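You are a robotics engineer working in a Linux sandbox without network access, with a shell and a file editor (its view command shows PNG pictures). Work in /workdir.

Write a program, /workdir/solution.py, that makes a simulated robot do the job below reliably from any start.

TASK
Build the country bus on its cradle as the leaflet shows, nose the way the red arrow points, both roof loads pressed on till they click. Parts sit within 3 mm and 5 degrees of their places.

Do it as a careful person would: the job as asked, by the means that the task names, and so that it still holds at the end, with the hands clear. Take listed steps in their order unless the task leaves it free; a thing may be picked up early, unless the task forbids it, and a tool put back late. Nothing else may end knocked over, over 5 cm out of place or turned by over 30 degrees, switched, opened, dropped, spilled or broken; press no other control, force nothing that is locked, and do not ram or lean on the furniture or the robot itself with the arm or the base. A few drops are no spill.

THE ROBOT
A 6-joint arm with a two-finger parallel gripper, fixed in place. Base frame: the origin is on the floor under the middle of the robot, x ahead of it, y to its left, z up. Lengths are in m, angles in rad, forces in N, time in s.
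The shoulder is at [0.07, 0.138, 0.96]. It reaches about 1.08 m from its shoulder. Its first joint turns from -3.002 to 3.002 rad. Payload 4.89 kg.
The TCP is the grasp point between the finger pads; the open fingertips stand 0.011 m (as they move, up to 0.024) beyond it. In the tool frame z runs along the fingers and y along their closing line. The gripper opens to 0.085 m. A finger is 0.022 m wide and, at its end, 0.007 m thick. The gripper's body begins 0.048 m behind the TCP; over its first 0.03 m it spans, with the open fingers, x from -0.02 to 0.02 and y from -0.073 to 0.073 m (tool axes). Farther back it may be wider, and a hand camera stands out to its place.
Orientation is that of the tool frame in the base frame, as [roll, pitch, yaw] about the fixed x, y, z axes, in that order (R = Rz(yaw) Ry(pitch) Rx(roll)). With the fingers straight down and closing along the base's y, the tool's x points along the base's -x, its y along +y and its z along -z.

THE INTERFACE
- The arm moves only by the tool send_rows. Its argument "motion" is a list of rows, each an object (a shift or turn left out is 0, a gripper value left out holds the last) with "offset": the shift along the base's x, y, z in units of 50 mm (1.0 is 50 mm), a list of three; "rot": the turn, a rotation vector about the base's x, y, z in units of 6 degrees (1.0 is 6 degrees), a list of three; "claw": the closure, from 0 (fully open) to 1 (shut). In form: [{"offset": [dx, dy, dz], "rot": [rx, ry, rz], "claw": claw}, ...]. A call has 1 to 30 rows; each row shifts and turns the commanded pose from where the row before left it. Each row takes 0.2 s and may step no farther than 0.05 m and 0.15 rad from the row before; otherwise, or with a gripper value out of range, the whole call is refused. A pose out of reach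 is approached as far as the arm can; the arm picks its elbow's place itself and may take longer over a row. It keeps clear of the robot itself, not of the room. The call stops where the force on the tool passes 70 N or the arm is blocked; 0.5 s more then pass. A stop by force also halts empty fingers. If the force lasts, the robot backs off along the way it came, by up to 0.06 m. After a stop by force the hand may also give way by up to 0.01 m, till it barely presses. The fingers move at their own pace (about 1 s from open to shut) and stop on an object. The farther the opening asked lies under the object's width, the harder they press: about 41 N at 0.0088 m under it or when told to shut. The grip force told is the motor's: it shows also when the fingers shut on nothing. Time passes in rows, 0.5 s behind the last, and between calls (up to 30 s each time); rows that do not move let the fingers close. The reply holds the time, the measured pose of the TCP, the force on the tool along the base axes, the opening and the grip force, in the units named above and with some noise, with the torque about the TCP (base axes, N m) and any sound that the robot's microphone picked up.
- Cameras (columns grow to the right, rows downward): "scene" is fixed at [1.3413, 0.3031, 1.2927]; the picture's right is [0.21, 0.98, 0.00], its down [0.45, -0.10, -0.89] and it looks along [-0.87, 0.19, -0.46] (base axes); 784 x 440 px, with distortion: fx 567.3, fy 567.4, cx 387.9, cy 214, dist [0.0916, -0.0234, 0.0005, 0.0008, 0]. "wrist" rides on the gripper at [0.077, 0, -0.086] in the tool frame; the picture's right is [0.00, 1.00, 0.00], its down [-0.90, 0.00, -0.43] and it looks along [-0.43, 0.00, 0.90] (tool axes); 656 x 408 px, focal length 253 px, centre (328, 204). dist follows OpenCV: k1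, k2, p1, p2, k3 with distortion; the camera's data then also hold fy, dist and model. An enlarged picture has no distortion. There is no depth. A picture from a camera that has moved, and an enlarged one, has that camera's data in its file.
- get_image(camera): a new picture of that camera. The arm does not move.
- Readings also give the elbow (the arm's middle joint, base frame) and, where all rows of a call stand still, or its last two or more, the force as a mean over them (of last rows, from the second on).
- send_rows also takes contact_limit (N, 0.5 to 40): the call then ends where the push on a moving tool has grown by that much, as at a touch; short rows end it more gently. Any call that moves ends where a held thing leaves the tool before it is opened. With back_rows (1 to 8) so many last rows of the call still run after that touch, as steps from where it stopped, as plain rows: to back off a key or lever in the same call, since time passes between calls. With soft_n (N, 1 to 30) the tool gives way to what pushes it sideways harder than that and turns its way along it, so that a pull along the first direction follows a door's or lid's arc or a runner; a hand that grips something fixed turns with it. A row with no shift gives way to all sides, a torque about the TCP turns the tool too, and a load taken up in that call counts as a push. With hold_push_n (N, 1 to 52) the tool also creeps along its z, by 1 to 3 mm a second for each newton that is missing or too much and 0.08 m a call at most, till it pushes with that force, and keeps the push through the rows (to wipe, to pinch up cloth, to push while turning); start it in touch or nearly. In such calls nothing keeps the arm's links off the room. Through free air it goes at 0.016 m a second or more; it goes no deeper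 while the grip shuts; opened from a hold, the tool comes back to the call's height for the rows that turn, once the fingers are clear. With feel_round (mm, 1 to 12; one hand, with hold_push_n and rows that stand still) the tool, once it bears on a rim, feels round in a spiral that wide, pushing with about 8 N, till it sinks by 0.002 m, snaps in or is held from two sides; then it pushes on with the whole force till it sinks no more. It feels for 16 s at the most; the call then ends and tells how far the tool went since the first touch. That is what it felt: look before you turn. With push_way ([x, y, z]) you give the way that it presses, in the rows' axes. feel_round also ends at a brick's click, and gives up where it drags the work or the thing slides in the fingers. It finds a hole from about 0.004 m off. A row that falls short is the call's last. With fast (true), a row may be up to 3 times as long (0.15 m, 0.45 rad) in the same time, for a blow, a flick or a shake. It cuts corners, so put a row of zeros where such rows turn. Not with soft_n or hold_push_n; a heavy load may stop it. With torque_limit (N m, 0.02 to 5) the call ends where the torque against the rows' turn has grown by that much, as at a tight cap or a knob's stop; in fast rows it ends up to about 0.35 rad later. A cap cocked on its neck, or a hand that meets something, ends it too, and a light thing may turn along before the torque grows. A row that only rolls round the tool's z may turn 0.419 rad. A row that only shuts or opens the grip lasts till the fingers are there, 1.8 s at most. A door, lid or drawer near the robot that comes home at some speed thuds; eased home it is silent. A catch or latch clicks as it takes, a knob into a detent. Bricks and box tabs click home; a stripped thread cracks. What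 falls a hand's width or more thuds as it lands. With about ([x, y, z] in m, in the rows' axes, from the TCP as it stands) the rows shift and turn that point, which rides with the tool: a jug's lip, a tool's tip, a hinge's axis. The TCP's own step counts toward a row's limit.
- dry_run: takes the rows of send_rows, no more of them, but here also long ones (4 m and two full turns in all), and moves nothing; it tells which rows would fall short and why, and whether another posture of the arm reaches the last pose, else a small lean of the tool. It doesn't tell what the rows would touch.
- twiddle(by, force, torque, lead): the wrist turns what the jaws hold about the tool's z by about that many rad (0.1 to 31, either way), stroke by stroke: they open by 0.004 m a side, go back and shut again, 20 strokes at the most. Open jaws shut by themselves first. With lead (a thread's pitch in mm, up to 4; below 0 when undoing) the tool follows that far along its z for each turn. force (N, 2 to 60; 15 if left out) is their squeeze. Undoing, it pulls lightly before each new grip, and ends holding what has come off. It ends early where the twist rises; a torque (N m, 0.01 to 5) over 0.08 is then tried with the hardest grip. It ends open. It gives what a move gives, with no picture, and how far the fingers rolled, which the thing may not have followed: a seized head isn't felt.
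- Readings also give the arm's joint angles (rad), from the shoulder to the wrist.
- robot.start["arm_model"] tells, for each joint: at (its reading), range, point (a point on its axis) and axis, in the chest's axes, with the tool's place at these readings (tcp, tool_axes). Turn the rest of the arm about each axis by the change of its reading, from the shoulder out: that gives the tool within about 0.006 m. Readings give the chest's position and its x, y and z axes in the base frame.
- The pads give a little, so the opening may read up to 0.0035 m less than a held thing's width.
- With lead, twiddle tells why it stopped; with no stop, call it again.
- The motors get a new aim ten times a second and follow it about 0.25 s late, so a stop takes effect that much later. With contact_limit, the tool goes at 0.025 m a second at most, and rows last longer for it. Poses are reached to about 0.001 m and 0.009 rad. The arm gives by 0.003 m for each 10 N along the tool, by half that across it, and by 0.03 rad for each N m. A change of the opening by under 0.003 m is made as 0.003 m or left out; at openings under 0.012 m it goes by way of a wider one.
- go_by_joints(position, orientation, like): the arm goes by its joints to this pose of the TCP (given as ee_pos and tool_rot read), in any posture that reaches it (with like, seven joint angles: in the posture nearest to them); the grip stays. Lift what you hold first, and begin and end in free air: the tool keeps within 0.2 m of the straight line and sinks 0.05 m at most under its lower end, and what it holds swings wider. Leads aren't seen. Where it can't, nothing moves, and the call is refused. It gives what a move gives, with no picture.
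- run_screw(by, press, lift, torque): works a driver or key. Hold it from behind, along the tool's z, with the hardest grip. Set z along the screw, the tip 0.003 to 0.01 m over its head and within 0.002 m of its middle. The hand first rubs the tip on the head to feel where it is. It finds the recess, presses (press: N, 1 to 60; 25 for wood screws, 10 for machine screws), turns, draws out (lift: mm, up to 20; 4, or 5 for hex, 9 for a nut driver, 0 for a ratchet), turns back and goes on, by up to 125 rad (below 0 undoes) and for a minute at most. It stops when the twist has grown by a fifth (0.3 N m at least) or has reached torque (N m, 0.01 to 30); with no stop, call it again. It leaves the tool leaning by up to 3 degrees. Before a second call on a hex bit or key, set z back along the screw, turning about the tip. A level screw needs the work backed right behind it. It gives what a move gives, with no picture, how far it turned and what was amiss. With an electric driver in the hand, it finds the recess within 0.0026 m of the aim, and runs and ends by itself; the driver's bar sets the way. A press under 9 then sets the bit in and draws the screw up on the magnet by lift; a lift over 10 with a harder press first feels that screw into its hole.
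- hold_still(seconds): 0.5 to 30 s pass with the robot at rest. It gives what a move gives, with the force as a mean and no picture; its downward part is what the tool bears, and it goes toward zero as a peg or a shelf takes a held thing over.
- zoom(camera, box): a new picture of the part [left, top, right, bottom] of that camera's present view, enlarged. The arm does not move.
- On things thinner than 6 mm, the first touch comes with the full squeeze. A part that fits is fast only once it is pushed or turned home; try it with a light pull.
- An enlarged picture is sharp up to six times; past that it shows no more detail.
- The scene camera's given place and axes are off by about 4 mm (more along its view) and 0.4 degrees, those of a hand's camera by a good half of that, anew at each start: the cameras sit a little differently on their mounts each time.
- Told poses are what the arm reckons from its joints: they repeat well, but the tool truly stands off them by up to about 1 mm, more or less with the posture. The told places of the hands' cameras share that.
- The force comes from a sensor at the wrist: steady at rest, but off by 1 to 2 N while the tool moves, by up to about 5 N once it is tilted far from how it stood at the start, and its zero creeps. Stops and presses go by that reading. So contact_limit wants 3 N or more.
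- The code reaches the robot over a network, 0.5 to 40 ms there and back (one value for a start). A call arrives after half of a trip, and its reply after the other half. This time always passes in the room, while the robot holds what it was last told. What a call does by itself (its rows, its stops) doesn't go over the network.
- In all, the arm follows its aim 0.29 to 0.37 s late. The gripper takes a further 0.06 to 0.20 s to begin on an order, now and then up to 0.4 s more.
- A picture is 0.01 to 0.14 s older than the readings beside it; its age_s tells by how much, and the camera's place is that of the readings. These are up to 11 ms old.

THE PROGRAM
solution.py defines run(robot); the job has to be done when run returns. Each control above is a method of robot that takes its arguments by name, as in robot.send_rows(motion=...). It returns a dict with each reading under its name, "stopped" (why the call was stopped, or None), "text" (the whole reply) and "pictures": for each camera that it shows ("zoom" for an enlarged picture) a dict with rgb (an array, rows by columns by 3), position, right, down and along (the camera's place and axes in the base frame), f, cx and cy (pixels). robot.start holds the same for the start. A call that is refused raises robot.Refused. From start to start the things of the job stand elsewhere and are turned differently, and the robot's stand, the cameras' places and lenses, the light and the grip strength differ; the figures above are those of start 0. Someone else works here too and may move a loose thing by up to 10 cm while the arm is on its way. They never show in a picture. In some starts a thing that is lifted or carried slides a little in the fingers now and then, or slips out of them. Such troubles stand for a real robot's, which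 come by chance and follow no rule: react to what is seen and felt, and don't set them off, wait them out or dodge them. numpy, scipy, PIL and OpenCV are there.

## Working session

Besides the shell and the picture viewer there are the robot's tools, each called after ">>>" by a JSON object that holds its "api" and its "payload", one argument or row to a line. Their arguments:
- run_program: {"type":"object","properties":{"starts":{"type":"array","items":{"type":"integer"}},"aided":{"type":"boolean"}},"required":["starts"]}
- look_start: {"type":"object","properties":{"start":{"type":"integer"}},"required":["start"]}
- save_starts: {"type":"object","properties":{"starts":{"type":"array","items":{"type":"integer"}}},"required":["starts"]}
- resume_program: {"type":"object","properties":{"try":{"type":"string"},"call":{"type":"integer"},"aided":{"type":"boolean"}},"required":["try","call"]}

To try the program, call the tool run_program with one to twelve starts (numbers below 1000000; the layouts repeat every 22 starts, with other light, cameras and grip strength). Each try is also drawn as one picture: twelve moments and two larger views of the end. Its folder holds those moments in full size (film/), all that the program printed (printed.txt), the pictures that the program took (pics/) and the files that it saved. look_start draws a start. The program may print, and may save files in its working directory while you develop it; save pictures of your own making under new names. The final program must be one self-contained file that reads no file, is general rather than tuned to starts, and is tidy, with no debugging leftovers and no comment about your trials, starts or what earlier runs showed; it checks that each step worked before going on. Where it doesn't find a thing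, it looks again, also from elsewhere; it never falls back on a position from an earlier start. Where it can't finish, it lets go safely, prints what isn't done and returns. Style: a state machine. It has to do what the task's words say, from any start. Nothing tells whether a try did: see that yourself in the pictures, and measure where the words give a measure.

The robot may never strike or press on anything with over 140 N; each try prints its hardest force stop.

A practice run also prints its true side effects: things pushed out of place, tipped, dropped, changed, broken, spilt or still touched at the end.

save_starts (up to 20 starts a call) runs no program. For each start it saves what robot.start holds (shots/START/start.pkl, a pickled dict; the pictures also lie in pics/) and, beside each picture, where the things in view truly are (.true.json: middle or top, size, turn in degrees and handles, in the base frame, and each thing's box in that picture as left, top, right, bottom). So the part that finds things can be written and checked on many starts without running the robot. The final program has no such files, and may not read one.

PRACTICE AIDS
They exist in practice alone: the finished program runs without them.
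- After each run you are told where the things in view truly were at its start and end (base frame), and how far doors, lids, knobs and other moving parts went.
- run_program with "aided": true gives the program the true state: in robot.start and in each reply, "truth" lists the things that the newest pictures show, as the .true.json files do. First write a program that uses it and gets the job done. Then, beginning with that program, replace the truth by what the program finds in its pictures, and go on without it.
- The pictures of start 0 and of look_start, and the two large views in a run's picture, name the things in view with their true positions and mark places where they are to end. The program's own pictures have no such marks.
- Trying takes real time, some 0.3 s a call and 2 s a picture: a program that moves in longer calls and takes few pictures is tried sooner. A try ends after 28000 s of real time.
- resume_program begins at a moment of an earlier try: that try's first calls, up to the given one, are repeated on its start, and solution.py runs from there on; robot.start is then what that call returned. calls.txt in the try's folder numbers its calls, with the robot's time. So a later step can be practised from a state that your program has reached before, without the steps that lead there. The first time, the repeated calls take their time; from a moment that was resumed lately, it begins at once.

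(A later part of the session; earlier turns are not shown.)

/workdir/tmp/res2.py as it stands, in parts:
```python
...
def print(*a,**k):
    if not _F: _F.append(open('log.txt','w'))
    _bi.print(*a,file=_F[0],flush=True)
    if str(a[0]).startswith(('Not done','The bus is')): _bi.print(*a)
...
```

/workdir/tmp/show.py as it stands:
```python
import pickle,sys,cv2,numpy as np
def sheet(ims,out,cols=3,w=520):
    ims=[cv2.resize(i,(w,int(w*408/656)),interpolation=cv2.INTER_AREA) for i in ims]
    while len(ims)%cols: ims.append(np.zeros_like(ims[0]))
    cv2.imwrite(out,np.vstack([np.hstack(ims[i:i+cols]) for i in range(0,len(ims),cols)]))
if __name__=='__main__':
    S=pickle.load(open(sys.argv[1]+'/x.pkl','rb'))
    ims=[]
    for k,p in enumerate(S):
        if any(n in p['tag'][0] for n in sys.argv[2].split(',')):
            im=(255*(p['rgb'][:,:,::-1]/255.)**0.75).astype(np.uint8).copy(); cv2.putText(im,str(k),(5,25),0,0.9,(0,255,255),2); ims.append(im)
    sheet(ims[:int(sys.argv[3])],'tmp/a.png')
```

>>> {"api": "run_program", "payload": {
  "starts": [227,228,229,230,231,232,233,234,235,236,237,238]
}}

```text
start 227: the program ran to its end; ended at 722 s after 529 calls; force stops 0; side effects: none; picture: runs/049_start227/film.png
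truly, at the start (base frame, m): bus chassis middle [0.332, 0.422, 0.759], turned 1.0 degrees; wheel set middle [0.018, 0.415, 0.76], turned -31.0 degrees; wheel set middle [0.189, 0.532, 0.76], turned 37.0 degrees; bus bumper middle [0.032, 0.755, 0.747], turned 14.0 degrees; bus bonnet middle [0.292, 0.297, 0.754], turned 168.0 degrees; bus body middle [0.802, 0.467, 0.755], turned 93.0 degrees; bus bench middle [0.452, 0.686, 0.761], turned -130.0 degrees; bus bench middle [0.671, 0.836, 0.761], turned 93.0 degrees; bus bench middle [0.53, 0.381, 0.761], turned 37.0 degrees; windscreen panel middle [0.573, 0.565, 0.78], turned 0.0 degrees; tail board middle [0.678, 0.457, 0.774], turned 121.0 degrees; spare wheel middle [0.612, 0.486, 0.755], turned 157.0 degrees; bus roof middle [0.156, 0.653, 0.753], turned 14.0 degrees; toy milk churn middle [0.556, 0.627, 0.753], turned 91.0 degrees; toy coffee sack middle [0.593, 0.364, 0.757], turned -136.0 degrees; leaflet middle [0.363, 0.869, 0.873], turned 5.0 degrees
truly, at the end (base frame, m): bus chassis middle [0.38, 0.575, 0.785], turned 0.0 degrees; wheel set middle [0.465, 0.575, 0.776], turned 180.0 degrees; wheel set middle [0.312, 0.575, 0.776], turned 0.0 degrees; bus bumper middle [0.491, 0.576, 0.784], turned 0.0 degrees; bus bonnet middle [0.467, 0.576, 0.811], turned 0.0 degrees; bus body middle [0.349, 0.575, 0.812], turned 0.0 degrees; bus bench middle [0.307, 0.575, 0.827], turned 0.0 degrees; bus bench middle [0.391, 0.574, 0.827], turned 0.0 degrees; bus bench middle [0.349, 0.575, 0.827], turned 0.0 degrees; windscreen panel middle [0.428, 0.575, 0.84], turned 0.0 degrees; tail board middle [0.262, 0.575, 0.84], turned 0.0 degrees; spare wheel middle [0.258, 0.575, 0.833], turned 0.0 degrees;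 bus roof middle [0.349, 0.575, 0.881], turned 0.0 degrees; toy milk churn middle [0.379, 0.575, 0.898], turned -105.0 degrees; toy coffee sack middle [0.309, 0.575, 0.897], turned 146.0 degrees; leaflet middle [0.363, 0.869, 0.873], turned 5.0 degrees
The chassis is in place.
The wheel set is in place.
The wheel set is in place.
The bumper is in place.
The bonnet is in place.
The body is in place.
The bench is in place.
The bench is in place.
The bench is in place.
The tail board is in place.
The windscreen is in place.
The spare wheel is in place.
The roof is in place.
The sack is in place.
The churn is in place.
The bus is built.

start 228: the program ran to its end; ended at 706 s after 471 calls; force stops 0; side effects: none; picture: runs/049_start228/film.png
truly, at the start (base frame, m): bus chassis middle [0.338, 0.63, 0.759], turned 5.0 degrees; wheel set middle [0.319, 0.489, 0.76], turned -32.0 degrees; wheel set middle [-0.034, 0.687, 0.76], turned -70.0 degrees; bus bumper middle [0.071, 0.607, 0.747], turned -100.0 degrees; bus bonnet middle [0.121, 0.511, 0.754], turned 87.0 degrees; bus body middle [0.721, 0.595, 0.755], turned 78.0 degrees; bus bench middle [0.55, 0.828, 0.761], turned -180.0 degrees; bus bench middle [0.512, 0.595, 0.761], turned -177.0 degrees; bus bench middle [0.586, 0.613, 0.761], turned 66.0 degrees; windscreen panel middle [0.473, 0.715, 0.78], turned 0.0 degrees; tail board middle [0.619, 0.489, 0.774], turned -21.0 degrees; spare wheel middle [0.37, 0.85, 0.755], turned -11.0 degrees; bus roof middle [0.019, 0.831, 0.753], turned 173.0 degrees; toy milk churn middle [0.244, 0.855, 0.753], turned -24.0 degrees; toy coffee sack middle [0.614, 0.844, 0.757], turned 148.0 degrees; baluster middle [-0.132, 0.76, 0.765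], turned 0.0 degrees
truly, at the end (base frame, m): bus chassis middle [0.28, 0.725, 0.785], turned 0.0 degrees; wheel set middle [0.365, 0.724, 0.776], turned 180.0 degrees; wheel set middle [0.212, 0.726, 0.776], turned 180.0 degrees; bus bumper middle [0.391, 0.724, 0.784], turned 0.0 degrees; bus bonnet middle [0.367, 0.725, 0.811], turned 0.0 degrees; bus body middle [0.249, 0.725, 0.812], turned 0.0 degrees; bus bench middle [0.249, 0.725, 0.827], turned 0.0 degrees; bus bench middle [0.207, 0.725, 0.827], turned 0.0 degrees; bus bench middle [0.292, 0.725, 0.827], turned 0.0 degrees; windscreen panel middle [0.328, 0.724, 0.84], turned 0.0 degrees; tail board middle [0.162, 0.725, 0.84], turned 0.0 degrees; spare wheel middle [0.158, 0.725, 0.833], turned 180.0 degrees; bus roof middle [0.249, 0.724, 0.881], turned -1.0 degrees; toy milk churn middle [0.279, 0.724, 0.898], turned -91.0 degrees; toy coffee sack middle [0.209, 0.725, 0.897], turned 158.0 degrees; leaflet middle [0.227, 0.997, 0.873], turned -3.0 degrees
The chassis is in place.
The wheel set is in place.
The wheel set is in place.
The bumper is in place.
The bonnet is in place.
The body is in place.
The bench is in place.
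The bench is in place.
The bench is in place.
The tail board is in place.
The windscreen is in place.
The spare wheel is in place.
The roof is in place.
The sack is in place.
The churn is in place.
The bus is built.

start 229: the program ran to its end; ended at 787 s after 514 calls; force stops 0; side effects: none; picture: runs/049_start229/film.png
truly, at the start (base frame, m): bus chassis middle [0.441, 0.446, 0.759], turned -179.0 degrees; wheel set middle [0.101, 0.485, 0.76], turned -88.0 degrees; wheel set middle [0.168, 0.564, 0.76], turned -91.0 degrees; bus bumper middle [0.283, 0.388, 0.747], turned -101.0 degrees; bus bonnet middle [0.049, 0.383, 0.754], turned 126.0 degrees; bus body middle [0.723, 0.75, 0.755], turned -84.0 degrees; bus bench middle [0.532, 0.251, 0.761], turned -118.0 degrees; bus bench middle [0.465, 0.324, 0.761], turned 173.0 degrees; bus bench middle [0.504, 0.705, 0.761], turned -119.0 degrees; windscreen panel middle [0.573, 0.565, 0.78], turned 0.0 degrees; tail board middle [0.633, 0.72, 0.774], turned -76.0 degrees; spare wheel middle [0.778, 0.503, 0.755], turned -147.0 degrees; bus roof middle [0.052, 0.666, 0.753], turned -72.0 degrees; toy milk churn middle [0.435, 0.725, 0.753], turned 63.0 degrees; toy coffee sack middle [0.679, 0.505, 0.757], turned -66.0 degrees; baluster middle [-0.032, 0.61, 0.765], turned 0.0 degrees
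truly, at the end (base frame, m): bus chassis middle [0.381, 0.574, 0.785], turned 0.0 degrees; wheel set middle [0.466, 0.574, 0.776], turned 179.0 degrees; wheel set middle [0.313, 0.574, 0.776], turned -180.0 degrees; bus bumper middle [0.492, 0.574, 0.784], turned 0.0 degrees; bus bonnet middle [0.468, 0.573, 0.811], turned -3.0 degrees; bus body middle [0.35, 0.575, 0.812], turned 0.0 degrees; bus bench middle [0.393, 0.575, 0.827], turned 0.0 degrees; bus bench middle [0.35, 0.575, 0.827], turned 0.0 degrees; bus bench middle [0.308, 0.575, 0.827], turned 0.0 degrees; windscreen panel middle [0.429, 0.575, 0.84], turned 0.0 degrees; tail board middle [0.263, 0.576, 0.84], turned 0.0 degrees; spare wheel middle [0.26, 0.576, 0.833], turned 180.0 degrees; bus roof middle [0.35, 0.575, 0.881], turned 0.0 degrees; toy milk churn middle [0.38, 0.575, 0.898], turned -106.0 degrees; toy coffee sack middle [0.31, 0.575, 0.897], turned -59.0 degrees; leaflet middle [0.411, 0.882, 0.873], turned -1.0 degrees
The chassis is in place.
The wheel set is in place.
The wheel set is in place.
The bumper is in place.
The bonnet is in place.
The body is in place.
The bench is in place.
The bench is in place.
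carry: the arm stopped: stopped in row 6: the held thing left the tool; the commanded pose is now the measured one
carry: the arm stopped: stopped in row 9: the held thing left the tool; the commanded pose is now the measured one
The bench is in place.
The tail board is in place.
The windscreen is in place.
carry: the arm stopped: stopped in row 11: the held thing left the tool; the commanded pose is now the measured one
The spare wheel is in place.
The roof is in place.
The sack is in place.
The churn is in place.
The bus is built.

start 230: the program ran to its end; ended at 718 s after 470 calls; force stops 0; side effects: none; picture: runs/049_start230/film.png
truly, at the start (base frame, m): bus chassis middle [0.466, 0.373, 0.759], turned -92.0 degrees; wheel set middle [0.093, 0.531, 0.76], turned 149.0 degrees; wheel set middle [0.372, 0.356, 0.76], turned 125.0 degrees; bus bumper middle [0.196, 0.369, 0.747], turned -170.0 degrees; bus bonnet middle [0.275, 0.507, 0.754], turned 88.0 degrees; bus body middle [0.864, 0.516, 0.755], turned -89.0 degrees; bus bench middle [0.547, 0.699, 0.761], turned 155.0 degrees; bus bench middle [0.767, 0.321, 0.761], turned -64.0 degrees; bus bench middle [0.951, 0.499, 0.761], turned -169.0 degrees; windscreen panel middle [0.673, 0.565, 0.78], turned 0.0 degrees; tail board middle [0.526, 0.364, 0.774], turned -156.0 degrees; spare wheel middle [0.824, 0.64, 0.755], turned 11.0 degrees; bus roof middle [0.192, 0.64, 0.753], turned 87.0 degrees; toy milk churn middle [0.631, 0.446, 0.753], turned -20.0 degrees; toy coffee sack middle [0.718, 0.379, 0.757], turned 2.0 degrees; baluster middle [0.068, 0.61, 0.765], turned 0.0 degrees
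truly, at the end (base frame, m): bus chassis middle [0.48, 0.574, 0.785], turned 0.0 degrees; wheel set middle [0.565, 0.575, 0.776], turned 0.0 degrees; wheel set middle [0.412, 0.575, 0.776], turned 0.0 degrees; bus bumper middle [0.592, 0.575, 0.784], turned 0.0 degrees; bus bonnet middle [0.568, 0.575, 0.811], turned 0.0 degrees; bus body middle [0.449, 0.575, 0.812], turned 0.0 degrees; bus bench middle [0.408, 0.575, 0.827], turned -1.0 degrees; bus bench middle [0.449, 0.575, 0.827], turned 0.0 degrees; bus bench middle [0.491, 0.574, 0.827], turned 0.0 degrees; windscreen panel middle [0.528, 0.575, 0.84], turned 0.0 degrees; tail board middle [0.362, 0.575, 0.84], turned 0.0 degrees; spare wheel middle [0.358, 0.575, 0.833], turned 0.0 degrees; bus roof middle [0.449, 0.575, 0.881], turned 0.0 degrees; toy milk churn middle [0.479, 0.575, 0.898], turned -90.0 degrees; toy coffee sack middle [0.409, 0.575, 0.897], turned -121.0 degrees; leaflet middle [0.511, 0.855, 0.873], turned 1.0 degrees
The chassis is in place.
The wheel set is in place.
The wheel set is in place.
The bumper is in place.
The bonnet is in place.
The body is in place.
The bench is in place.
The bench is in place.
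The bench is in place.
The tail board is in place.
The windscreen is in place.
The spare wheel is in place.
The roof is in place.
The sack is in place.
The churn is in place.
The bus is built.

start 231: the program ran to its end; ended at 868 s after 581 calls; force stops 0; side effects: none; picture: runs/049_start231/film.png
truly, at the start (base frame, m): bus chassis middle [0.464, 0.153, 0.759], turned 39.0 degrees; wheel set middle [0.402, 0.187, 0.76], turned 142.0 degrees; wheel set middle [0.636, 0.064, 0.76], turned 36.0 degrees; bus bumper middle [0.351, 0.414, 0.747], turned 124.0 degrees; bus bonnet middle [0.696, 0.37, 0.754], turned 157.0 degrees; bus body middle [0.947, -0.135, 0.755], turned 38.0 degrees; bus bench middle [0.71, -0.149, 0.761], turned -42.0 degrees; bus bench middle [0.579, -0.018, 0.761], turned 99.0 degrees; bus bench middle [0.958, -0.271, 0.761], turned 141.0 degrees; windscreen panel middle [0.84, 0.03, 0.78], turned -45.0 degrees; tail board middle [0.854, 0.222, 0.774], turned -8.0 degrees; spare wheel middle [0.93, 0.118, 0.755], turned -18.0 degrees; bus roof middle [0.541, 0.473, 0.753], turned -128.0 degrees; toy milk churn middle [0.649, -0.037, 0.753], turned 177.0 degrees; toy coffee sack middle [0.774, 0.254, 0.757], turned 111.0 degrees
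truly, at the end (base frame, m): bus chassis middle [0.711, 0.174, 0.785], turned -45.0 degrees; wheel set middle [0.771, 0.115, 0.776], turned -45.0 degrees; wheel set middle [0.662, 0.222, 0.776], turned -45.0 degrees; bus bumper middle [0.789, 0.095, 0.784], turned -45.0 degrees; bus bonnet middle [0.773, 0.112, 0.811], turned -45.0 degrees; bus body middle [0.689, 0.195, 0.812], turned -45.0 degrees; bus bench middle [0.69, 0.195, 0.827], turned -45.0 degrees; bus bench middle [0.659, 0.225, 0.827], turned -45.0 degrees; bus bench middle [0.719, 0.165, 0.827], turned -45.0 degrees; windscreen panel middle [0.745, 0.139, 0.84], turned 135.0 degrees; tail board middle [0.627, 0.257, 0.84], turned -45.0 degrees; spare wheel middle [0.625, 0.26, 0.833], turned -45.0 degrees; bus roof middle [0.689, 0.195, 0.881], turned -46.0 degrees; toy milk churn middle [0.71, 0.174, 0.898], turned 112.0 degrees; toy coffee sack middle [0.661, 0.224, 0.897], turned 80.0 degrees; leaflet middle [0.924, 0.365, 0.873], turned -44.0 degrees
The chassis is in place.
The wheel set is in place.
The wheel set is in place.
pick: the bumper is not where it was
The bumper is in place.
The bonnet is in place.
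The body is in place.
The bench is in place.
The bench is in place.
The bench is in place.
The tail board is in place.
The windscreen is in place.
The spare wheel is in place.
The roof is in place.
The sack is in place.
carry: the arm stopped: stopped in row 10: the held thing left the tool; the commanded pose is now the measured one
carry: the arm stopped: stopped in row 8: the held thing left the tool; the commanded pose is now the measured one
The churn is in place.
The bus is built.

start 232: the program ran to its end; ended at 757 s after 511 calls; force stops 0; side effects: none; picture: runs/049_start232/film.png
truly, at the start (base frame, m): bus chassis middle [0.695, -0.332, 0.759], turned 94.0 degrees; wheel set middle [0.425, -0.379, 0.76], turned -107.0 degrees; wheel set middle [0.383, -0.293, 0.76], turned -48.0 degrees; bus bumper middle [0.654, 0.037, 0.747], turned -106.0 degrees; bus bonnet middle [0.382, -0.029, 0.754], turned -67.0 degrees; bus body middle [0.576, -0.753, 0.755], turned -162.0 degrees; bus bench middle [0.4, -0.497, 0.761], turned 11.0 degrees; bus bench middle [0.338, -0.575, 0.761], turned 61.0 degrees; bus bench middle [0.429, -0.586, 0.761], turned -79.0 degrees; windscreen panel middle [0.565, -0.523, 0.78], turned -90.0 degrees; tail board middle [0.648, -0.534, 0.774], turned -45.0 degrees; spare wheel middle [0.828, -0.628, 0.755], turned 10.0 degrees; bus roof middle [0.668, -0.098, 0.753], turned 128.0 degrees; toy milk churn middle [0.411, -0.664, 0.753], turned 19.0 degrees; toy coffee sack middle [0.712, -0.534, 0.757], turned 1.0 degrees; baluster middle [0.61, 0.124, 0.765], turned -90.0 degrees
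truly, at the end (base frame, m): bus chassis middle [0.576, -0.329, 0.785], turned -90.0 degrees; wheel set middle [0.576, -0.262, 0.776], turned 90.0 degrees; wheel set middle [0.575, -0.414, 0.776], turned 90.0 degrees; bus bumper middle [0.576, -0.441, 0.784], turned -90.0 degrees; bus bonnet middle [0.576, -0.417, 0.811], turned -90.0 degrees; bus body middle [0.575, -0.299, 0.812], turned -90.0 degrees; bus bench middle [0.575, -0.257, 0.827], turned -90.0 degrees; bus bench middle [0.575, -0.341, 0.827], turned -90.0 degrees; bus bench middle [0.575, -0.298, 0.827], turned -90.0 degrees; windscreen panel middle [0.576, -0.378, 0.84], turned 90.0 degrees; tail board middle [0.575, -0.212, 0.84], turned -90.0 degrees; spare wheel middle [0.575, -0.208, 0.833], turned -90.0 degrees; bus roof middle [0.576, -0.298, 0.881], turned -90.0 degrees; toy milk churn middle [0.576, -0.328, 0.898], turned -179.0 degrees; toy coffee sack middle [0.576, -0.258, 0.897], turned 157.0 degrees; leaflet middle [0.876, -0.345, 0.873], turned -88.0 degrees
The chassis is in place.
The wheel set is in place.
The wheel set is in place.
The bumper is in place.
The bonnet is in place.
The body is in place.
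The bench is in place.
The bench is in place.
The bench is in place.
The tail board is in place.
The windscreen is in place.
The spare wheel is in place.
The roof is in place.
The sack is in place.
The churn is in place.
The bus is built.

start 233: the program ran to its end; ended at 785 s after 571 calls; force stops 0; side effects: none; picture: runs/049_start233/film.png
truly, at the start (base frame, m): bus chassis middle [0.327, 0.573, 0.759], turned -3.0 degrees; wheel set middle [0.058, 0.475, 0.76], turned -178.0 degrees; wheel set middle [0.077, 0.585, 0.76], turned -58.0 degrees; bus bumper middle [0.251, 0.471, 0.747], turned -157.0 degrees; bus bonnet middle [0.094, 0.78, 0.754], turned 15.0 degrees; bus body middle [0.763, 0.678, 0.755], turned -80.0 degrees; bus bench middle [0.504, 0.481, 0.761], turned -135.0 degrees; bus bench middle [0.386, 0.505, 0.761], turned 76.0 degrees; bus bench middle [0.432, 0.769, 0.761], turned -76.0 degrees; windscreen panel middle [0.523, 0.665, 0.78], turned 0.0 degrees; tail board middle [0.609, 0.779, 0.774], turned -51.0 degrees; spare wheel middle [0.622, 0.841, 0.755], turned -31.0 degrees; bus roof middle [-0.006, 0.741, 0.753], turned 88.0 degrees; toy milk churn middle [0.503, 0.789, 0.753], turned 51.0 degrees; toy coffee sack middle [0.499, 0.575, 0.757], turned -72.0 degrees
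truly, at the end (base frame, m): bus chassis middle [0.33, 0.675, 0.785], turned 0.0 degrees; wheel set middle [0.415, 0.675, 0.776], turned -180.0 degrees; wheel set middle [0.262, 0.675, 0.776], turned -180.0 degrees; bus bumper middle [0.442, 0.676, 0.784], turned 0.0 degrees; bus bonnet middle [0.418, 0.676, 0.811], turned 0.0 degrees; bus body middle [0.3, 0.675, 0.812], turned 0.0 degrees; bus bench middle [0.341, 0.675, 0.827], turned 0.0 degrees; bus bench middle [0.299, 0.675, 0.827], turned -1.0 degrees; bus bench middle [0.257, 0.675, 0.827], turned 0.0 degrees; windscreen panel middle [0.379, 0.675, 0.84], turned 0.0 degrees; tail board middle [0.212, 0.675, 0.84], turned 0.0 degrees; spare wheel middle [0.208, 0.675, 0.833], turned 1.0 degrees; bus roof middle [0.299, 0.675, 0.881], turned -1.0 degrees; toy milk churn middle [0.329, 0.675, 0.898], turned -68.0 degrees; toy coffee sack middle [0.259, 0.676, 0.897], turned 22.0 degrees; leaflet middle [0.291, 0.956, 0.873], turned 4.0 degrees
The chassis is in place.
The wheel set is in place.
The wheel set is in place.
The bumper is in place.
The bonnet is in place.
The body is in place.
The bench is in place.
The bench is in place.
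The bench is in place.
The tail board is in place.
The windscreen is in place.
The spare wheel is in place.
The roof is in place.
The sack is in place.
The churn is in place.
The bus is built.

start 234: the program ran to its end; ended at 740 s after 535 calls; force stops 0; side effects: none; picture: runs/049_start234/film.png
truly, at the start (base frame, m): bus chassis middle [0.298, 0.505, 0.759], turned -164.0 degrees; wheel set middle [0.176, 0.791, 0.76], turned -66.0 degrees; wheel set middle [-0.102, 0.51, 0.76], turned 79.0 degrees; bus bumper middle [0.039, 0.544, 0.747], turned -87.0 degrees; bus bonnet middle [0.134, 0.503, 0.754], turned 176.0 degrees; bus body middle [0.677, 0.786, 0.755], turned 54.0 degrees; bus bench middle [0.462, 0.537, 0.761], turned -34.0 degrees; bus bench middle [0.385, 0.786, 0.761], turned -178.0 degrees; bus bench middle [0.534, 0.784, 0.761], turned 86.0 degrees; windscreen panel middle [0.473, 0.665, 0.78], turned 0.0 degrees; tail board middle [0.448, 0.79, 0.774], turned 123.0 degrees; spare wheel middle [0.656, 0.504, 0.755], turned -144.0 degrees; bus roof middle [0.021, 0.699, 0.753], turned 130.0 degrees; toy milk churn middle [0.561, 0.839, 0.753], turned 121.0 degrees; toy coffee sack middle [0.325, 0.789, 0.757], turned 51.0 degrees
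truly, at the end (base frame, m): bus chassis middle [0.28, 0.675, 0.785], turned 0.0 degrees; wheel set middle [0.212, 0.675, 0.776], turned 0.0 degrees; wheel set middle [0.365, 0.674, 0.776], turned 180.0 degrees; bus bumper middle [0.391, 0.674, 0.784], turned 0.0 degrees; bus bonnet middle [0.368, 0.675, 0.811], turned 0.0 degrees; bus body middle [0.249, 0.675, 0.812], turned -180.0 degrees; bus bench middle [0.249, 0.675, 0.827], turned 0.0 degrees; bus bench middle [0.207, 0.675, 0.827], turned 0.0 degrees; bus bench middle [0.29, 0.674, 0.827], turned 0.0 degrees; windscreen panel middle [0.328, 0.675, 0.84], turned 0.0 degrees; tail board middle [0.162, 0.675, 0.84], turned 0.0 degrees; spare wheel middle [0.158, 0.675, 0.833], turned 0.0 degrees; bus roof middle [0.25, 0.675, 0.881], turned 0.0 degrees; toy milk churn middle [0.28, 0.675, 0.898], turned -67.0 degrees; toy coffee sack middle [0.21, 0.675, 0.897], turned -168.0 degrees; leaflet middle [0.28, 0.939, 0.873], turned 0.0 degrees
The chassis is in place.
The wheel set is in place.
The wheel set is in place.
The bumper is in place.
The bonnet is in place.
The body is in place.
The bench is in place.
The bench is in place.
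The bench is in place.
The tail board is in place.
The windscreen is in place.
The spare wheel is in place.
The roof is in place.
The sack is in place.
The churn is in place.
The bus is built.

start 235: the program ran to its end; ended at 763 s after 514 calls; force stops 0; side effects: none; picture: runs/049_start235/film.png
truly, at the start (base frame, m): bus chassis middle [0.229, 0.348, 0.759], turned -38.0 degrees; wheel set middle [0.098, 0.561, 0.76], turned -114.0 degrees; wheel set middle [0.115, 0.685, 0.76], turned 176.0 degrees; bus bumper middle [0.337, 0.687, 0.747], turned -68.0 degrees; bus bonnet middle [0.391, 0.378, 0.754], turned -129.0 degrees; bus body middle [0.785, 0.549, 0.755], turned 90.0 degrees; bus bench middle [0.601, 0.459, 0.761], turned -175.0 degrees; bus bench middle [0.486, 0.3, 0.761], turned 85.0 degrees; bus bench middle [0.62, 0.778, 0.761], turned -106.0 degrees; windscreen panel middle [0.573, 0.565, 0.78], turned 0.0 degrees; tail board middle [0.534, 0.664, 0.774], turned -166.0 degrees; spare wheel middle [0.424, 0.641, 0.755], turned -84.0 degrees; bus roof middle [0.186, 0.6, 0.753], turned 87.0 degrees; toy milk churn middle [0.447, 0.691, 0.753], turned -121.0 degrees; toy coffee sack middle [0.656, 0.406, 0.757], turned -70.0 degrees; baluster middle [-0.032, 0.61, 0.765], turned 0.0 degrees
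truly, at the end (base frame, m): bus chassis middle [0.38, 0.575, 0.785], turned 0.0 degrees; wheel set middle [0.312, 0.575, 0.776], turned 0.0 degrees; wheel set middle [0.465, 0.576, 0.776], turned -180.0 degrees; bus bonnet middle [0.467, 0.576, 0.811], turned 0.0 degrees; bus body middle [0.349, 0.575, 0.812], turned 180.0 degrees; bus bench middle [0.307, 0.575, 0.827], turned 0.0 degrees; bus bench middle [0.349, 0.575, 0.827], turned 0.0 degrees; bus bench middle [0.391, 0.575, 0.827], turned -1.0 degrees; windscreen panel middle [0.428, 0.575, 0.84], turned 0.0 degrees; tail board middle [0.262, 0.575, 0.84], turned 0.0 degrees; spare wheel middle [0.258, 0.575, 0.833], turned 0.0 degrees; bus roof middle [0.349, 0.575, 0.881], turned 0.0 degrees; toy milk churn middle [0.379, 0.575, 0.898], turned 97.0 degrees; toy coffee sack middle [0.309, 0.576, 0.897], turned -68.0 degrees; leaflet middle [0.354, 0.862, 0.873], turned -4.0 degrees; baluster middle [-0.032, 0.61, 0.765], turned 0.0 degrees
The chassis is in place.
The wheel set is in place.
The wheel set is in place.
The bumper is in place.
The bonnet is in place.
The body is in place.
The bench is in place.
The bench is in place.
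The bench is in place.
The tail board is in place.
The windscreen is in place.
The spare wheel is in place.
The roof is in place.
The sack is in place.
carry: the arm stopped: stopped in row 8: the held thing left the tool; the commanded pose is now the measured one
The churn is in place.
The bus is built.

start 236: the program ran to its end; ended at 815 s after 535 calls; force stops 0; side effects: none; picture: runs/049_start236/film.png
truly, at the start (base frame, m): bus chassis middle [0.454, 0.474, 0.759], turned 170.0 degrees; wheel set middle [0.222, 0.673, 0.76], turned 133.0 degrees; wheel set middle [0.378, 0.335, 0.76], turned 43.0 degrees; bus bumper middle [0.409, 0.68, 0.747], turned 41.0 degrees; bus bonnet middle [0.263, 0.455, 0.754], turned 92.0 degrees; bus body middle [0.847, 0.455, 0.755], turned -83.0 degrees; bus bench middle [0.712, 0.46, 0.761], turned -150.0 degrees; bus bench middle [0.499, 0.38, 0.761], turned -116.0 degrees; bus bench middle [0.516, 0.693, 0.761], turned 24.0 degrees; windscreen panel middle [0.623, 0.565, 0.78], turned 0.0 degrees; tail board middle [0.672, 0.305, 0.774], turned 6.0 degrees; spare wheel middle [0.582, 0.594, 0.756], turned 90.0 degrees; bus roof middle [0.105, 0.588, 0.753], turned -88.0 degrees; toy milk churn middle [0.67, 0.659, 0.753], turned -80.0 degrees; toy coffee sack middle [0.835, 0.682, 0.757], turned -142.0 degrees
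truly, at the end (base frame, m): bus chassis middle [0.43, 0.575, 0.785], turned 0.0 degrees; wheel set middle [0.362, 0.576, 0.776], turned 0.0 degrees; wheel set middle [0.515, 0.575, 0.776], turned 180.0 degrees; bus bumper middle [0.542, 0.574, 0.784], turned 0.0 degrees; bus bonnet middle [0.518, 0.574, 0.811], turned 0.0 degrees; bus body middle [0.4, 0.575, 0.812], turned 180.0 degrees; bus bench middle [0.442, 0.575, 0.827], turned 0.0 degrees; bus bench middle [0.399, 0.575, 0.827], turned 0.0 degrees; bus bench middle [0.358, 0.575, 0.827], turned 0.0 degrees; windscreen panel middle [0.479, 0.575, 0.84], turned 0.0 degrees; tail board middle [0.313, 0.575, 0.84], turned 0.0 degrees; spare wheel middle [0.309, 0.575, 0.833], turned 0.0 degrees; bus roof middle [0.4, 0.576, 0.881], turned 0.0 degrees; toy milk churn middle [0.43, 0.576, 0.898], turned 89.0 degrees; toy coffee sack middle [0.36, 0.576, 0.897], turned 157.0 degrees; leaflet middle [0.431, 0.865, 0.873], turned -4.0 degrees
The chassis is in place.
The wheel set is in place.
The wheel set is in place.
The bumper is in place.
The bonnet is in place.
The body is in place.
The bench is in place.
The bench is in place.
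The bench is in place.
The tail board is in place.
The windscreen is in place.
The spare wheel is in place.
The roof is in place.
carry: the arm stopped: stopped in row 7: the held thing left the tool; the commanded pose is now the measured one
The sack is in place.
The churn is in place.
The bus is built.

start 237: the program ran to its end; ended at 880 s after 571 calls; force stops 0; side effects: none; picture: runs/049_start237/film.png
truly, at the start (base frame, m): bus chassis middle [0.386, 0.469, 0.759], turned 2.0 degrees; wheel set middle [0.345, 0.335, 0.76], turned 12.0 degrees; wheel set middle [0.066, 0.587, 0.76], turned -176.0 degrees; bus bumper middle [0.171, 0.588, 0.747], turned 135.0 degrees; bus bonnet middle [0.167, 0.393, 0.754], turned -146.0 degrees; bus body middle [0.804, 0.608, 0.755], turned -96.0 degrees; bus bench middle [0.64, 0.489, 0.761], turned 65.0 degrees; bus bench middle [0.847, 0.426, 0.761], turned 163.0 degrees; bus bench middle [0.427, 0.388, 0.761], turned 136.0 degrees; windscreen panel middle [0.573, 0.565, 0.78], turned 0.0 degrees; tail board middle [0.567, 0.373, 0.774], turned 114.0 degrees; spare wheel middle [0.683, 0.783, 0.755], turned -50.0 degrees; bus roof middle [0.117, 0.772, 0.753], turned 91.0 degrees; toy milk churn middle [0.64, 0.35, 0.753], turned 80.0 degrees; toy coffee sack middle [0.521, 0.691, 0.757], turned 54.0 degrees; house door middle [-0.095, 0.68, 0.777], turned 0.0 degrees
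truly, at the end (base frame, m): bus chassis middle [0.381, 0.575, 0.785], turned 0.0 degrees; wheel set middle [0.313, 0.575, 0.776], turned 0.0 degrees; wheel set middle [0.465, 0.575, 0.776], turned -180.0 degrees; bus bumper middle [0.492, 0.575, 0.784], turned 0.0 degrees; bus bonnet middle [0.468, 0.574, 0.811], turned 0.0 degrees; bus body middle [0.349, 0.575, 0.812], turned 0.0 degrees; bus bench middle [0.35, 0.574, 0.827], turned 0.0 degrees; bus bench middle [0.391, 0.575, 0.827], turned 0.0 degrees; bus bench middle [0.308, 0.575, 0.827], turned 0.0 degrees; windscreen panel middle [0.429, 0.575, 0.84], turned 0.0 degrees; tail board middle [0.262, 0.575, 0.84], turned 0.0 degrees; spare wheel middle [0.259, 0.576, 0.833], turned 179.0 degrees; bus roof middle [0.35, 0.576, 0.881], turned 0.0 degrees; toy milk churn middle [0.38, 0.576, 0.898], turned 99.0 degrees; toy coffee sack middle [0.31, 0.576, 0.897], turned -89.0 degrees; leaflet middle [0.411, 0.864, 0.873], turned -2.0 degrees
The chassis is in place.
carry: the arm stopped: stopped in row 18: the held thing left the tool; the commanded pose is now the measured one
The wheel set is in place.
The wheel set is in place.
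The bumper is in place.
The bonnet is in place.
The body is in place.
carry: the arm stopped: stopped in row 7: the held thing left the tool; the commanded pose is now the measured one
The bench is in place.
The bench is in place.
The bench is in place.
The tail board is in place.
The windscreen is in place.
carry: the arm stopped: stopped in row 11: the held thing left the tool; the commanded pose is now the measured one
The spare wheel is in place.
The roof is in place.
The sack is in place.
The churn is in place.
The bus is built.

start 238: the program ran to its end; ended at 699 s after 470 calls; force stops 0; side effects: none; picture: runs/049_start238/film.png
truly, at the start (base frame, m): bus chassis middle [0.215, 0.567, 0.759], turned -41.0 degrees; wheel set middle [0.064, 0.492, 0.76], turned -65.0 degrees; wheel set middle [0.185, 0.464, 0.76], turned 29.0 degrees; bus bumper middle [0.217, 0.726, 0.747], turned -32.0 degrees; bus bonnet middle [0.008, 0.814, 0.754], turned 94.0 degrees; bus body middle [0.575, 0.219, 0.755], turned 45.0 degrees; bus bench middle [0.701, 0.487, 0.761], turned -96.0 degrees; bus bench middle [0.444, 0.344, 0.761], turned 126.0 degrees; bus bench middle [0.328, 0.44, 0.761], turned -18.0 degrees; windscreen panel middle [0.486, 0.454, 0.78], turned -45.0 degrees; tail board middle [0.36, 0.211, 0.774], turned 113.0 degrees; spare wheel middle [0.439, 0.617, 0.755], turned 99.0 degrees; bus roof middle [0.19, 0.871, 0.753], turned 60.0 degrees; toy milk churn middle [0.446, 0.185, 0.753], turned -55.0 degrees; toy coffee sack middle [0.411, 0.408, 0.757], turned 98.0 degrees
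truly, at the end (base frame, m): bus chassis middle [0.357, 0.598, 0.785], turned -45.0 degrees; wheel set middle [0.417, 0.538, 0.776], turned 135.0 degrees; wheel set middle [0.308, 0.646, 0.776], turned -45.0 degrees; bus bumper middle [0.435, 0.519, 0.784], turned -45.0 degrees; bus bonnet middle [0.419, 0.536, 0.811], turned -45.0 degrees; bus body middle [0.335, 0.62, 0.812], turned -46.0 degrees; bus bench middle [0.365, 0.59, 0.827], turned -46.0 degrees; bus bench middle [0.334, 0.62, 0.827], turned -46.0 degrees; bus bench middle [0.306, 0.65, 0.827], turned -46.0 degrees; windscreen panel middle [0.391, 0.564, 0.84], turned 135.0 degrees; tail board middle [0.274, 0.682, 0.84], turned -45.0 degrees; spare wheel middle [0.271, 0.684, 0.833], turned 135.0 degrees; bus roof middle [0.335, 0.62, 0.881], turned -45.0 degrees; toy milk churn middle [0.356, 0.599, 0.898], turned -135.0 degrees; toy coffee sack middle [0.307, 0.648, 0.897], turned -45.0 degrees; leaflet middle [0.5, 0.872, 0.873], turned -43.0 degrees
The chassis is in place.
The wheel set is in place.
The wheel set is in place.
The bumper is in place.
The bonnet is in place.
The body is in place.
The bench is in place.
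The bench is in place.
The bench is in place.
The tail board is in place.
The windscreen is in place.
The spare wheel is in place.
The roof is in place.
The sack is in place.
The churn is in place.
The bus is built.
```

```bash
cd /workdir; ls runs/049_start235 runs/049_start235/film; cat > tmp/chk049.py <<'E'
import numpy as np
# start: chassis(x,y,z,turn), then parts
D={
227:"ch .38 .575 .785 0;wh .465 .575 .776 180;wh .312 .575 .776 0;bu .491 .576 .784 0;bo .467 .576 .811 0;bd .349 .575 .812 0;be .307 .575 .827 0;be .391 .574 .827 0;be .349 .575 .827 0;ws .428 .575 .84 0;tb .262 .575 .84 0;sp .258 .575 .833 0;ro .349 .575 .881 0;cu .379 .575 .898 0;sa .309 .575 .897 0",
228:"ch .28 .725 .785 0;wh .365 .724 .776 180;wh .212 .726 .776 180;bu .391 .724 .784 0;bo .367 .725 .811 0;bd .249 .725 .812 0;be .249 .725 .827 0;be .207 .725 .827 0;be .292 .725 .827 0;ws .328 .724 .84 0;tb .162 .725 .84 0;sp .158 .725 .833 180;ro .249 .724 .881 -1;cu .279 .724 .898 0;sa .209 .725 .897 0",
229:"ch .381 .574 .785 0;wh .466 .574 .776 179;wh .313 .574 .776 -180;bu .492 .574 .784 0;bo .468 .573 .811 -3;bd .35 .575 .812 0;be .393 .575 .827 0;be .35 .575 .827 0;be .308 .575 .827 0;ws .429 .575 .84 0;tb .263 .576 .84 0;sp .26 .576 .833 180;ro .35 .575 .881 0;cu .38 .575 .898 0;sa .31 .575 .897 0",
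230:"ch .48 .574 .785 0;wh .565 .575 .776 0;wh .412 .575 .776 0;bu .592 .575 .784 0;bo .568 .575 .811 0;bd .449 .575 .812 0;be .408 .575 .827 -1;be .449 .575 .827 0;be .491 .574 .827 0;ws .528 .575 .84 0;tb .362 .575 .84 0;sp .358 .575 .833 0;ro .449 .575 .881 0;cu .479 .575 .898 0;sa .409 .575 .897 0",
231:"ch .711 .174 .785 -45;wh .771 .115 .776 -45;wh .662 .222 .776 -45;bu .789 .095 .784 -45;bo .773 .112 .811 -45;bd .689 .195 .812 -45;be .69 .195 .827 -45;be .659 .225 .827 -45;be .719 .165 .827 -45;ws .745 .139 .84 135;tb .627 .257 .84 -45;sp .625 .26 .833 -45;ro .689 .195 .881 -46;cu .71 .174 .898 0;sa .661 .224 .897 0",
232:"ch .576 -.329 .785 -90;wh .576 -.262 .776 90;wh .575 -.414 .776 90;bu .576 -.441 .784 -90;bo .576 -.417 .811 -90;bd .575 -.299 .812 -90;be .575 -.257 .827 -90;be .575 -.341 .827 -90;be .575 -.298 .827 -90;ws .576 -.378 .84 90;tb .575 -.212 .84 -90;sp .575 -.208 .833 -90;ro .576 -.298 .881 -90;cu .576 -.328 .898 0;sa .576 -.258 .897 0",
233:"ch .33 .675 .785 0;wh .415 .675 .776 -180;wh .262 .675 .776 -180;bu .442 .676 .784 0;bo .418 .676 .811 0;bd .3 .675 .812 0;be .341 .675 .827 0;be .299 .675 .827 -1;be .257 .675 .827 0;ws .379 .675 .84 0;tb .212 .675 .84 0;sp .208 .675 .833 1;ro .299 .675 .881 -1;cu .329 .675 .898 0;sa .259 .676 .897 0",
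234:"ch .28 .675 .785 0;wh .212 .675 .776 0;wh .365 .674 .776 180;bu .391 .674 .784 0;bo .368 .675 .811 0;bd .249 .675 .812 -180;be .249 .675 .827 0;be .207 .675 .827 0;be .29 .674 .827 0;ws .328 .675 .84 0;tb .162 .675 .84 0;sp .158 .675 .833 0;ro .25 .675 .881 0;cu .28 .675 .898 0;sa .21 .675 .897 0",
235:"ch .38 .575 .785 0;wh .312 .575 .776 0;wh .465 .576 .776 -180;bo .467 .576 .811 0;bd .349 .575 .812 180;be .307 .575 .827 0;be .349 .575 .827 0;be .391 .575 .827 -1;ws .428 .575 .84 0;tb .262 .575 .84 0;sp .258 .575 .833 0;ro .349 .575 .881 0;cu .379 .575 .898 0;sa .309 .576 .897 0",
236:"ch .43 .575 .785 0;wh .362 .576 .776 0;wh .515 .575 .776 180;bu .542 .574 .784 0;bo .518 .574 .811 0;bd .4 .575 .812 180;be .442 .575 .827 0;be .399 .575 .827 0;be .358 .575 .827 0;ws .479 .575 .84 0;tb .313 .575 .84 0;sp .309 .575 .833 0;ro .4 .576 .881 0;cu .43 .576 .898 0;sa .36 .576 .897 0",
237:"ch .381 .575 .785 0;wh .313 .575 .776 0;wh .465 .575 .776 -180;bu .492 .575 .784 0;bo .468 .574 .811 0;bd .349 .575 .812 0;be .35 .574 .827 0;be .391 .575 .827 0;be .308 .575 .827 0;ws .429 .575 .84 0;tb .262 .575 .84 0;sp .259 .576 .833 179;ro .35 .576 .881 0;cu .38 .576 .898 0;sa .31 .576 .897 0",
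238:"ch .357 .598 .785 -45;wh .417 .538 .776 135;wh .308 .646 .776 -45;bu .435 .519 .784 -45;bo .419 .536 .811 -45;bd .335 .62 .812 -46;be .365 .59 .827 -46;be .334 .62 .827 -46;be .306 .65 .827 -46;ws .391 .564 .84 135;tb .274 .682 .84 -45;sp .271 .684 .833 135;ro .335 .62 .881 -45;cu .356 .599 .898 0;sa .307 .648 .897 0"}
W=dict(wh=([-68,85],776),bu=([111],784),bo=([87.4],811),bd=([-31],812),be=([-73,-31,11],827),ws=([48],840),tb=([-118],840),sp=([-122],833),ro=([-31],881),sa=([-71],897),cu=([-1],898))
for s,t in D.items():
    P=[(p.split()[0],*map(float,p.split()[1:])) for p in t.split(';')]
    _,x0,y0,_,a=P[0]; c,sn=np.cos(np.radians(a)),np.sin(np.radians(a)); out=[]
    for k,x,y,z,b in P[1:]:
        u=((x-x0)*c+(y-y0)*sn)*1e3; v=(-(x-x0)*sn+(y-y0)*c)*1e3
        d=min(np.sqrt((u-w)**2+v*v+(z*1e3-W[k][1])**2) for w in W[k][0])
        m=180 if k in('wh','bd','ws','sp') else 360
        da=0 if k in('cu','sa') else abs((b-a+m/2)%m-m/2)
        out.append((d,da,k))
    print(s,len(P),'worst mm %.1f %s'%(max(out)[0],max(out)[2]),'worst deg',max(o[1] for o in out))
E
python3 tmp/chk049.py
```

```text
runs/049_start235:
calls.txt
film
film.png
pics
printed.txt
solution.py

runs/049_start235/film:
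00_0s.png
01_22s.png
02_61s.png
03_90s.png
04_125s.png
05_177s.png
06_227s.png
07_328s.png
08_414s.png
09_514s.png
10_716s.png
11_763s.png
227 15 worst mm 1.1 bo worst deg 0.0
228 15 worst mm 1.0 ro worst deg 1.0
229 15 worst mm 2.2 sp worst deg 3.0
230 15 worst mm 1.4 be worst deg 1.0
231 15 worst mm 1.3 be worst deg 1.0
232 15 worst mm 1.4 be worst deg 0.0
233 15 worst mm 1.4 bu worst deg 1.0
234 15 worst mm 1.4 be worst deg 0.0
235 14 worst mm 1.1 bo worst deg 1.0
236 15 worst mm 1.4 bu worst deg 0.0
237 15 worst mm 1.1 bo worst deg 1.0
238 15 worst mm 1.1 be worst deg 1.0
```

View /workdir/runs/049_start235/film.png

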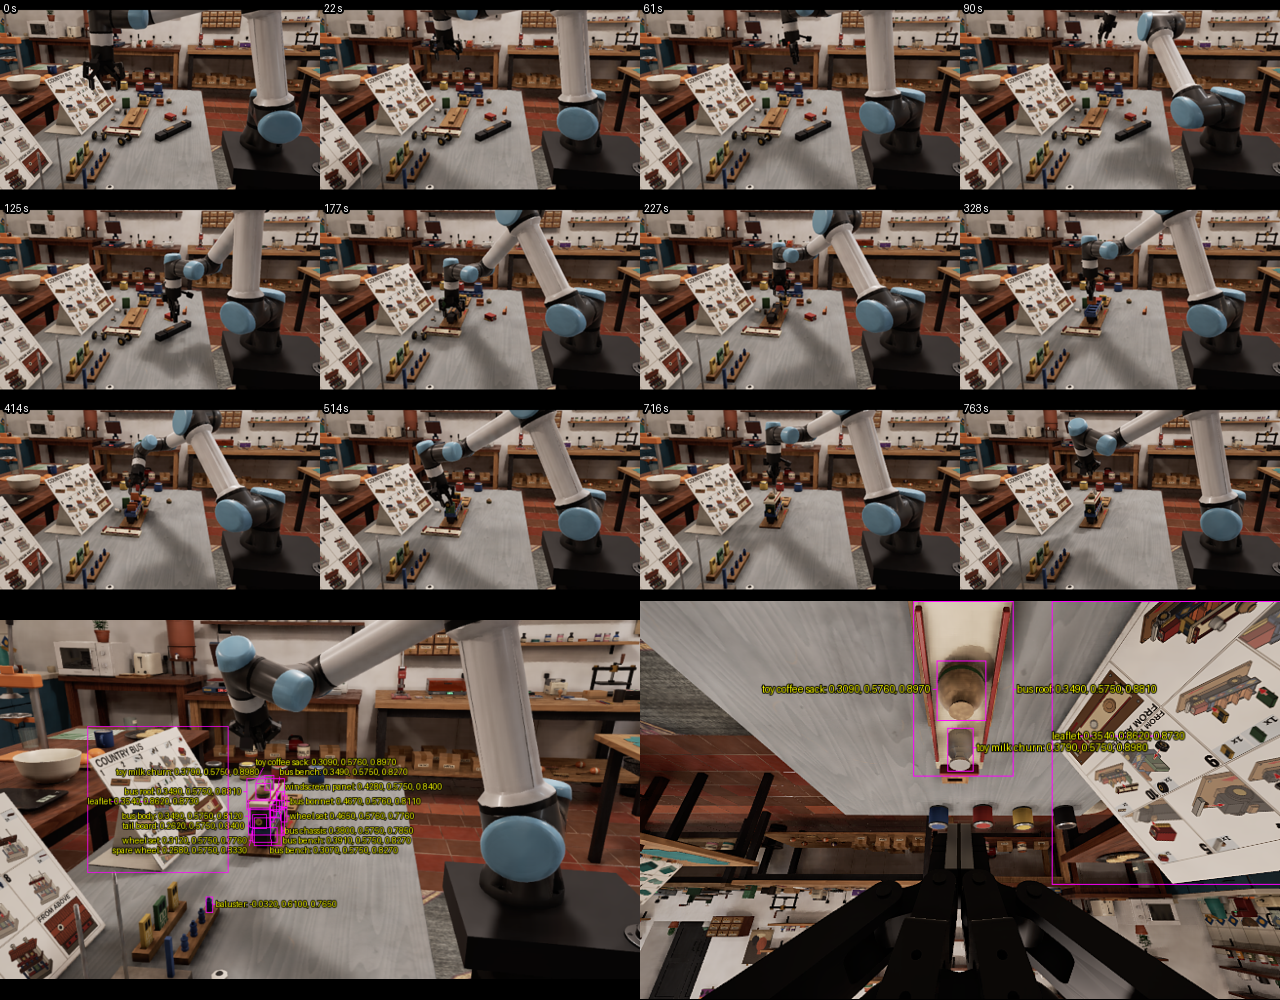

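```bash
cd /workdir && ls runs/049_start235/pics | grep png | tail -14; tail -22 runs/049_start235/calls.txt | cut -c1-150; cat tmp/pv.py
```

```text
529_zoom.png
536_wrist.png
537_zoom.png
546_wrist.png
547_wrist.png
548_zoom.png
550_wrist.png
551_zoom.png
553_wrist.png
554_zoom.png
557_wrist.png
558_zoom.png
560_wrist.png
561_zoom.png
493 730.0 s send_rows
494 732.1 s send_rows
495 736.1 s send_rows
496 739.0 s send_rows
497 740.5 s send_rows
498 745.8 s send_rows
499 745.8 s get_image
500 745.8 s get_image
501 745.8 s zoom
502 750.2 s send_rows
503 750.2 s get_image
504 750.2 s zoom
505 753.4 s send_rows
506 753.4 s get_image
507 753.4 s zoom
508 756.5 s send_rows
509 756.5 s get_image
510 756.6 s zoom
511 759.7 s send_rows
512 759.7 s get_image
513 759.7 s zoom
514 763.0 s send_rows
import sys,cv2,glob
sys.path.insert(0,'/workdir/tmp')
from show import sheet
d=sys.argv[1]; ims=[]
for n in sys.argv[2].split(','):
    f=sorted(glob.glob(f'{d}/pics/{int(n):03d}_*.png'))[0]; im=cv2.imread(f)[::-1,::-1].copy(); im=(255*(im/255.)**.7).astype('uint8'); cv2.putText(im,n,(5,25),0,0.9,(0,255,255),2); ims.append(im)
sheet(ims,'/workdir/tmp/a.png',int(sys.argv[3]) if len(sys.argv)>3 else 3,int(sys.argv[4]) if len(sys.argv)>4 else 520)
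```

```bash
cd /workdir && python3 tmp/pv.py runs/049_start235 548,551,554,558,561,537 3 520
```

```text
(no output)
```

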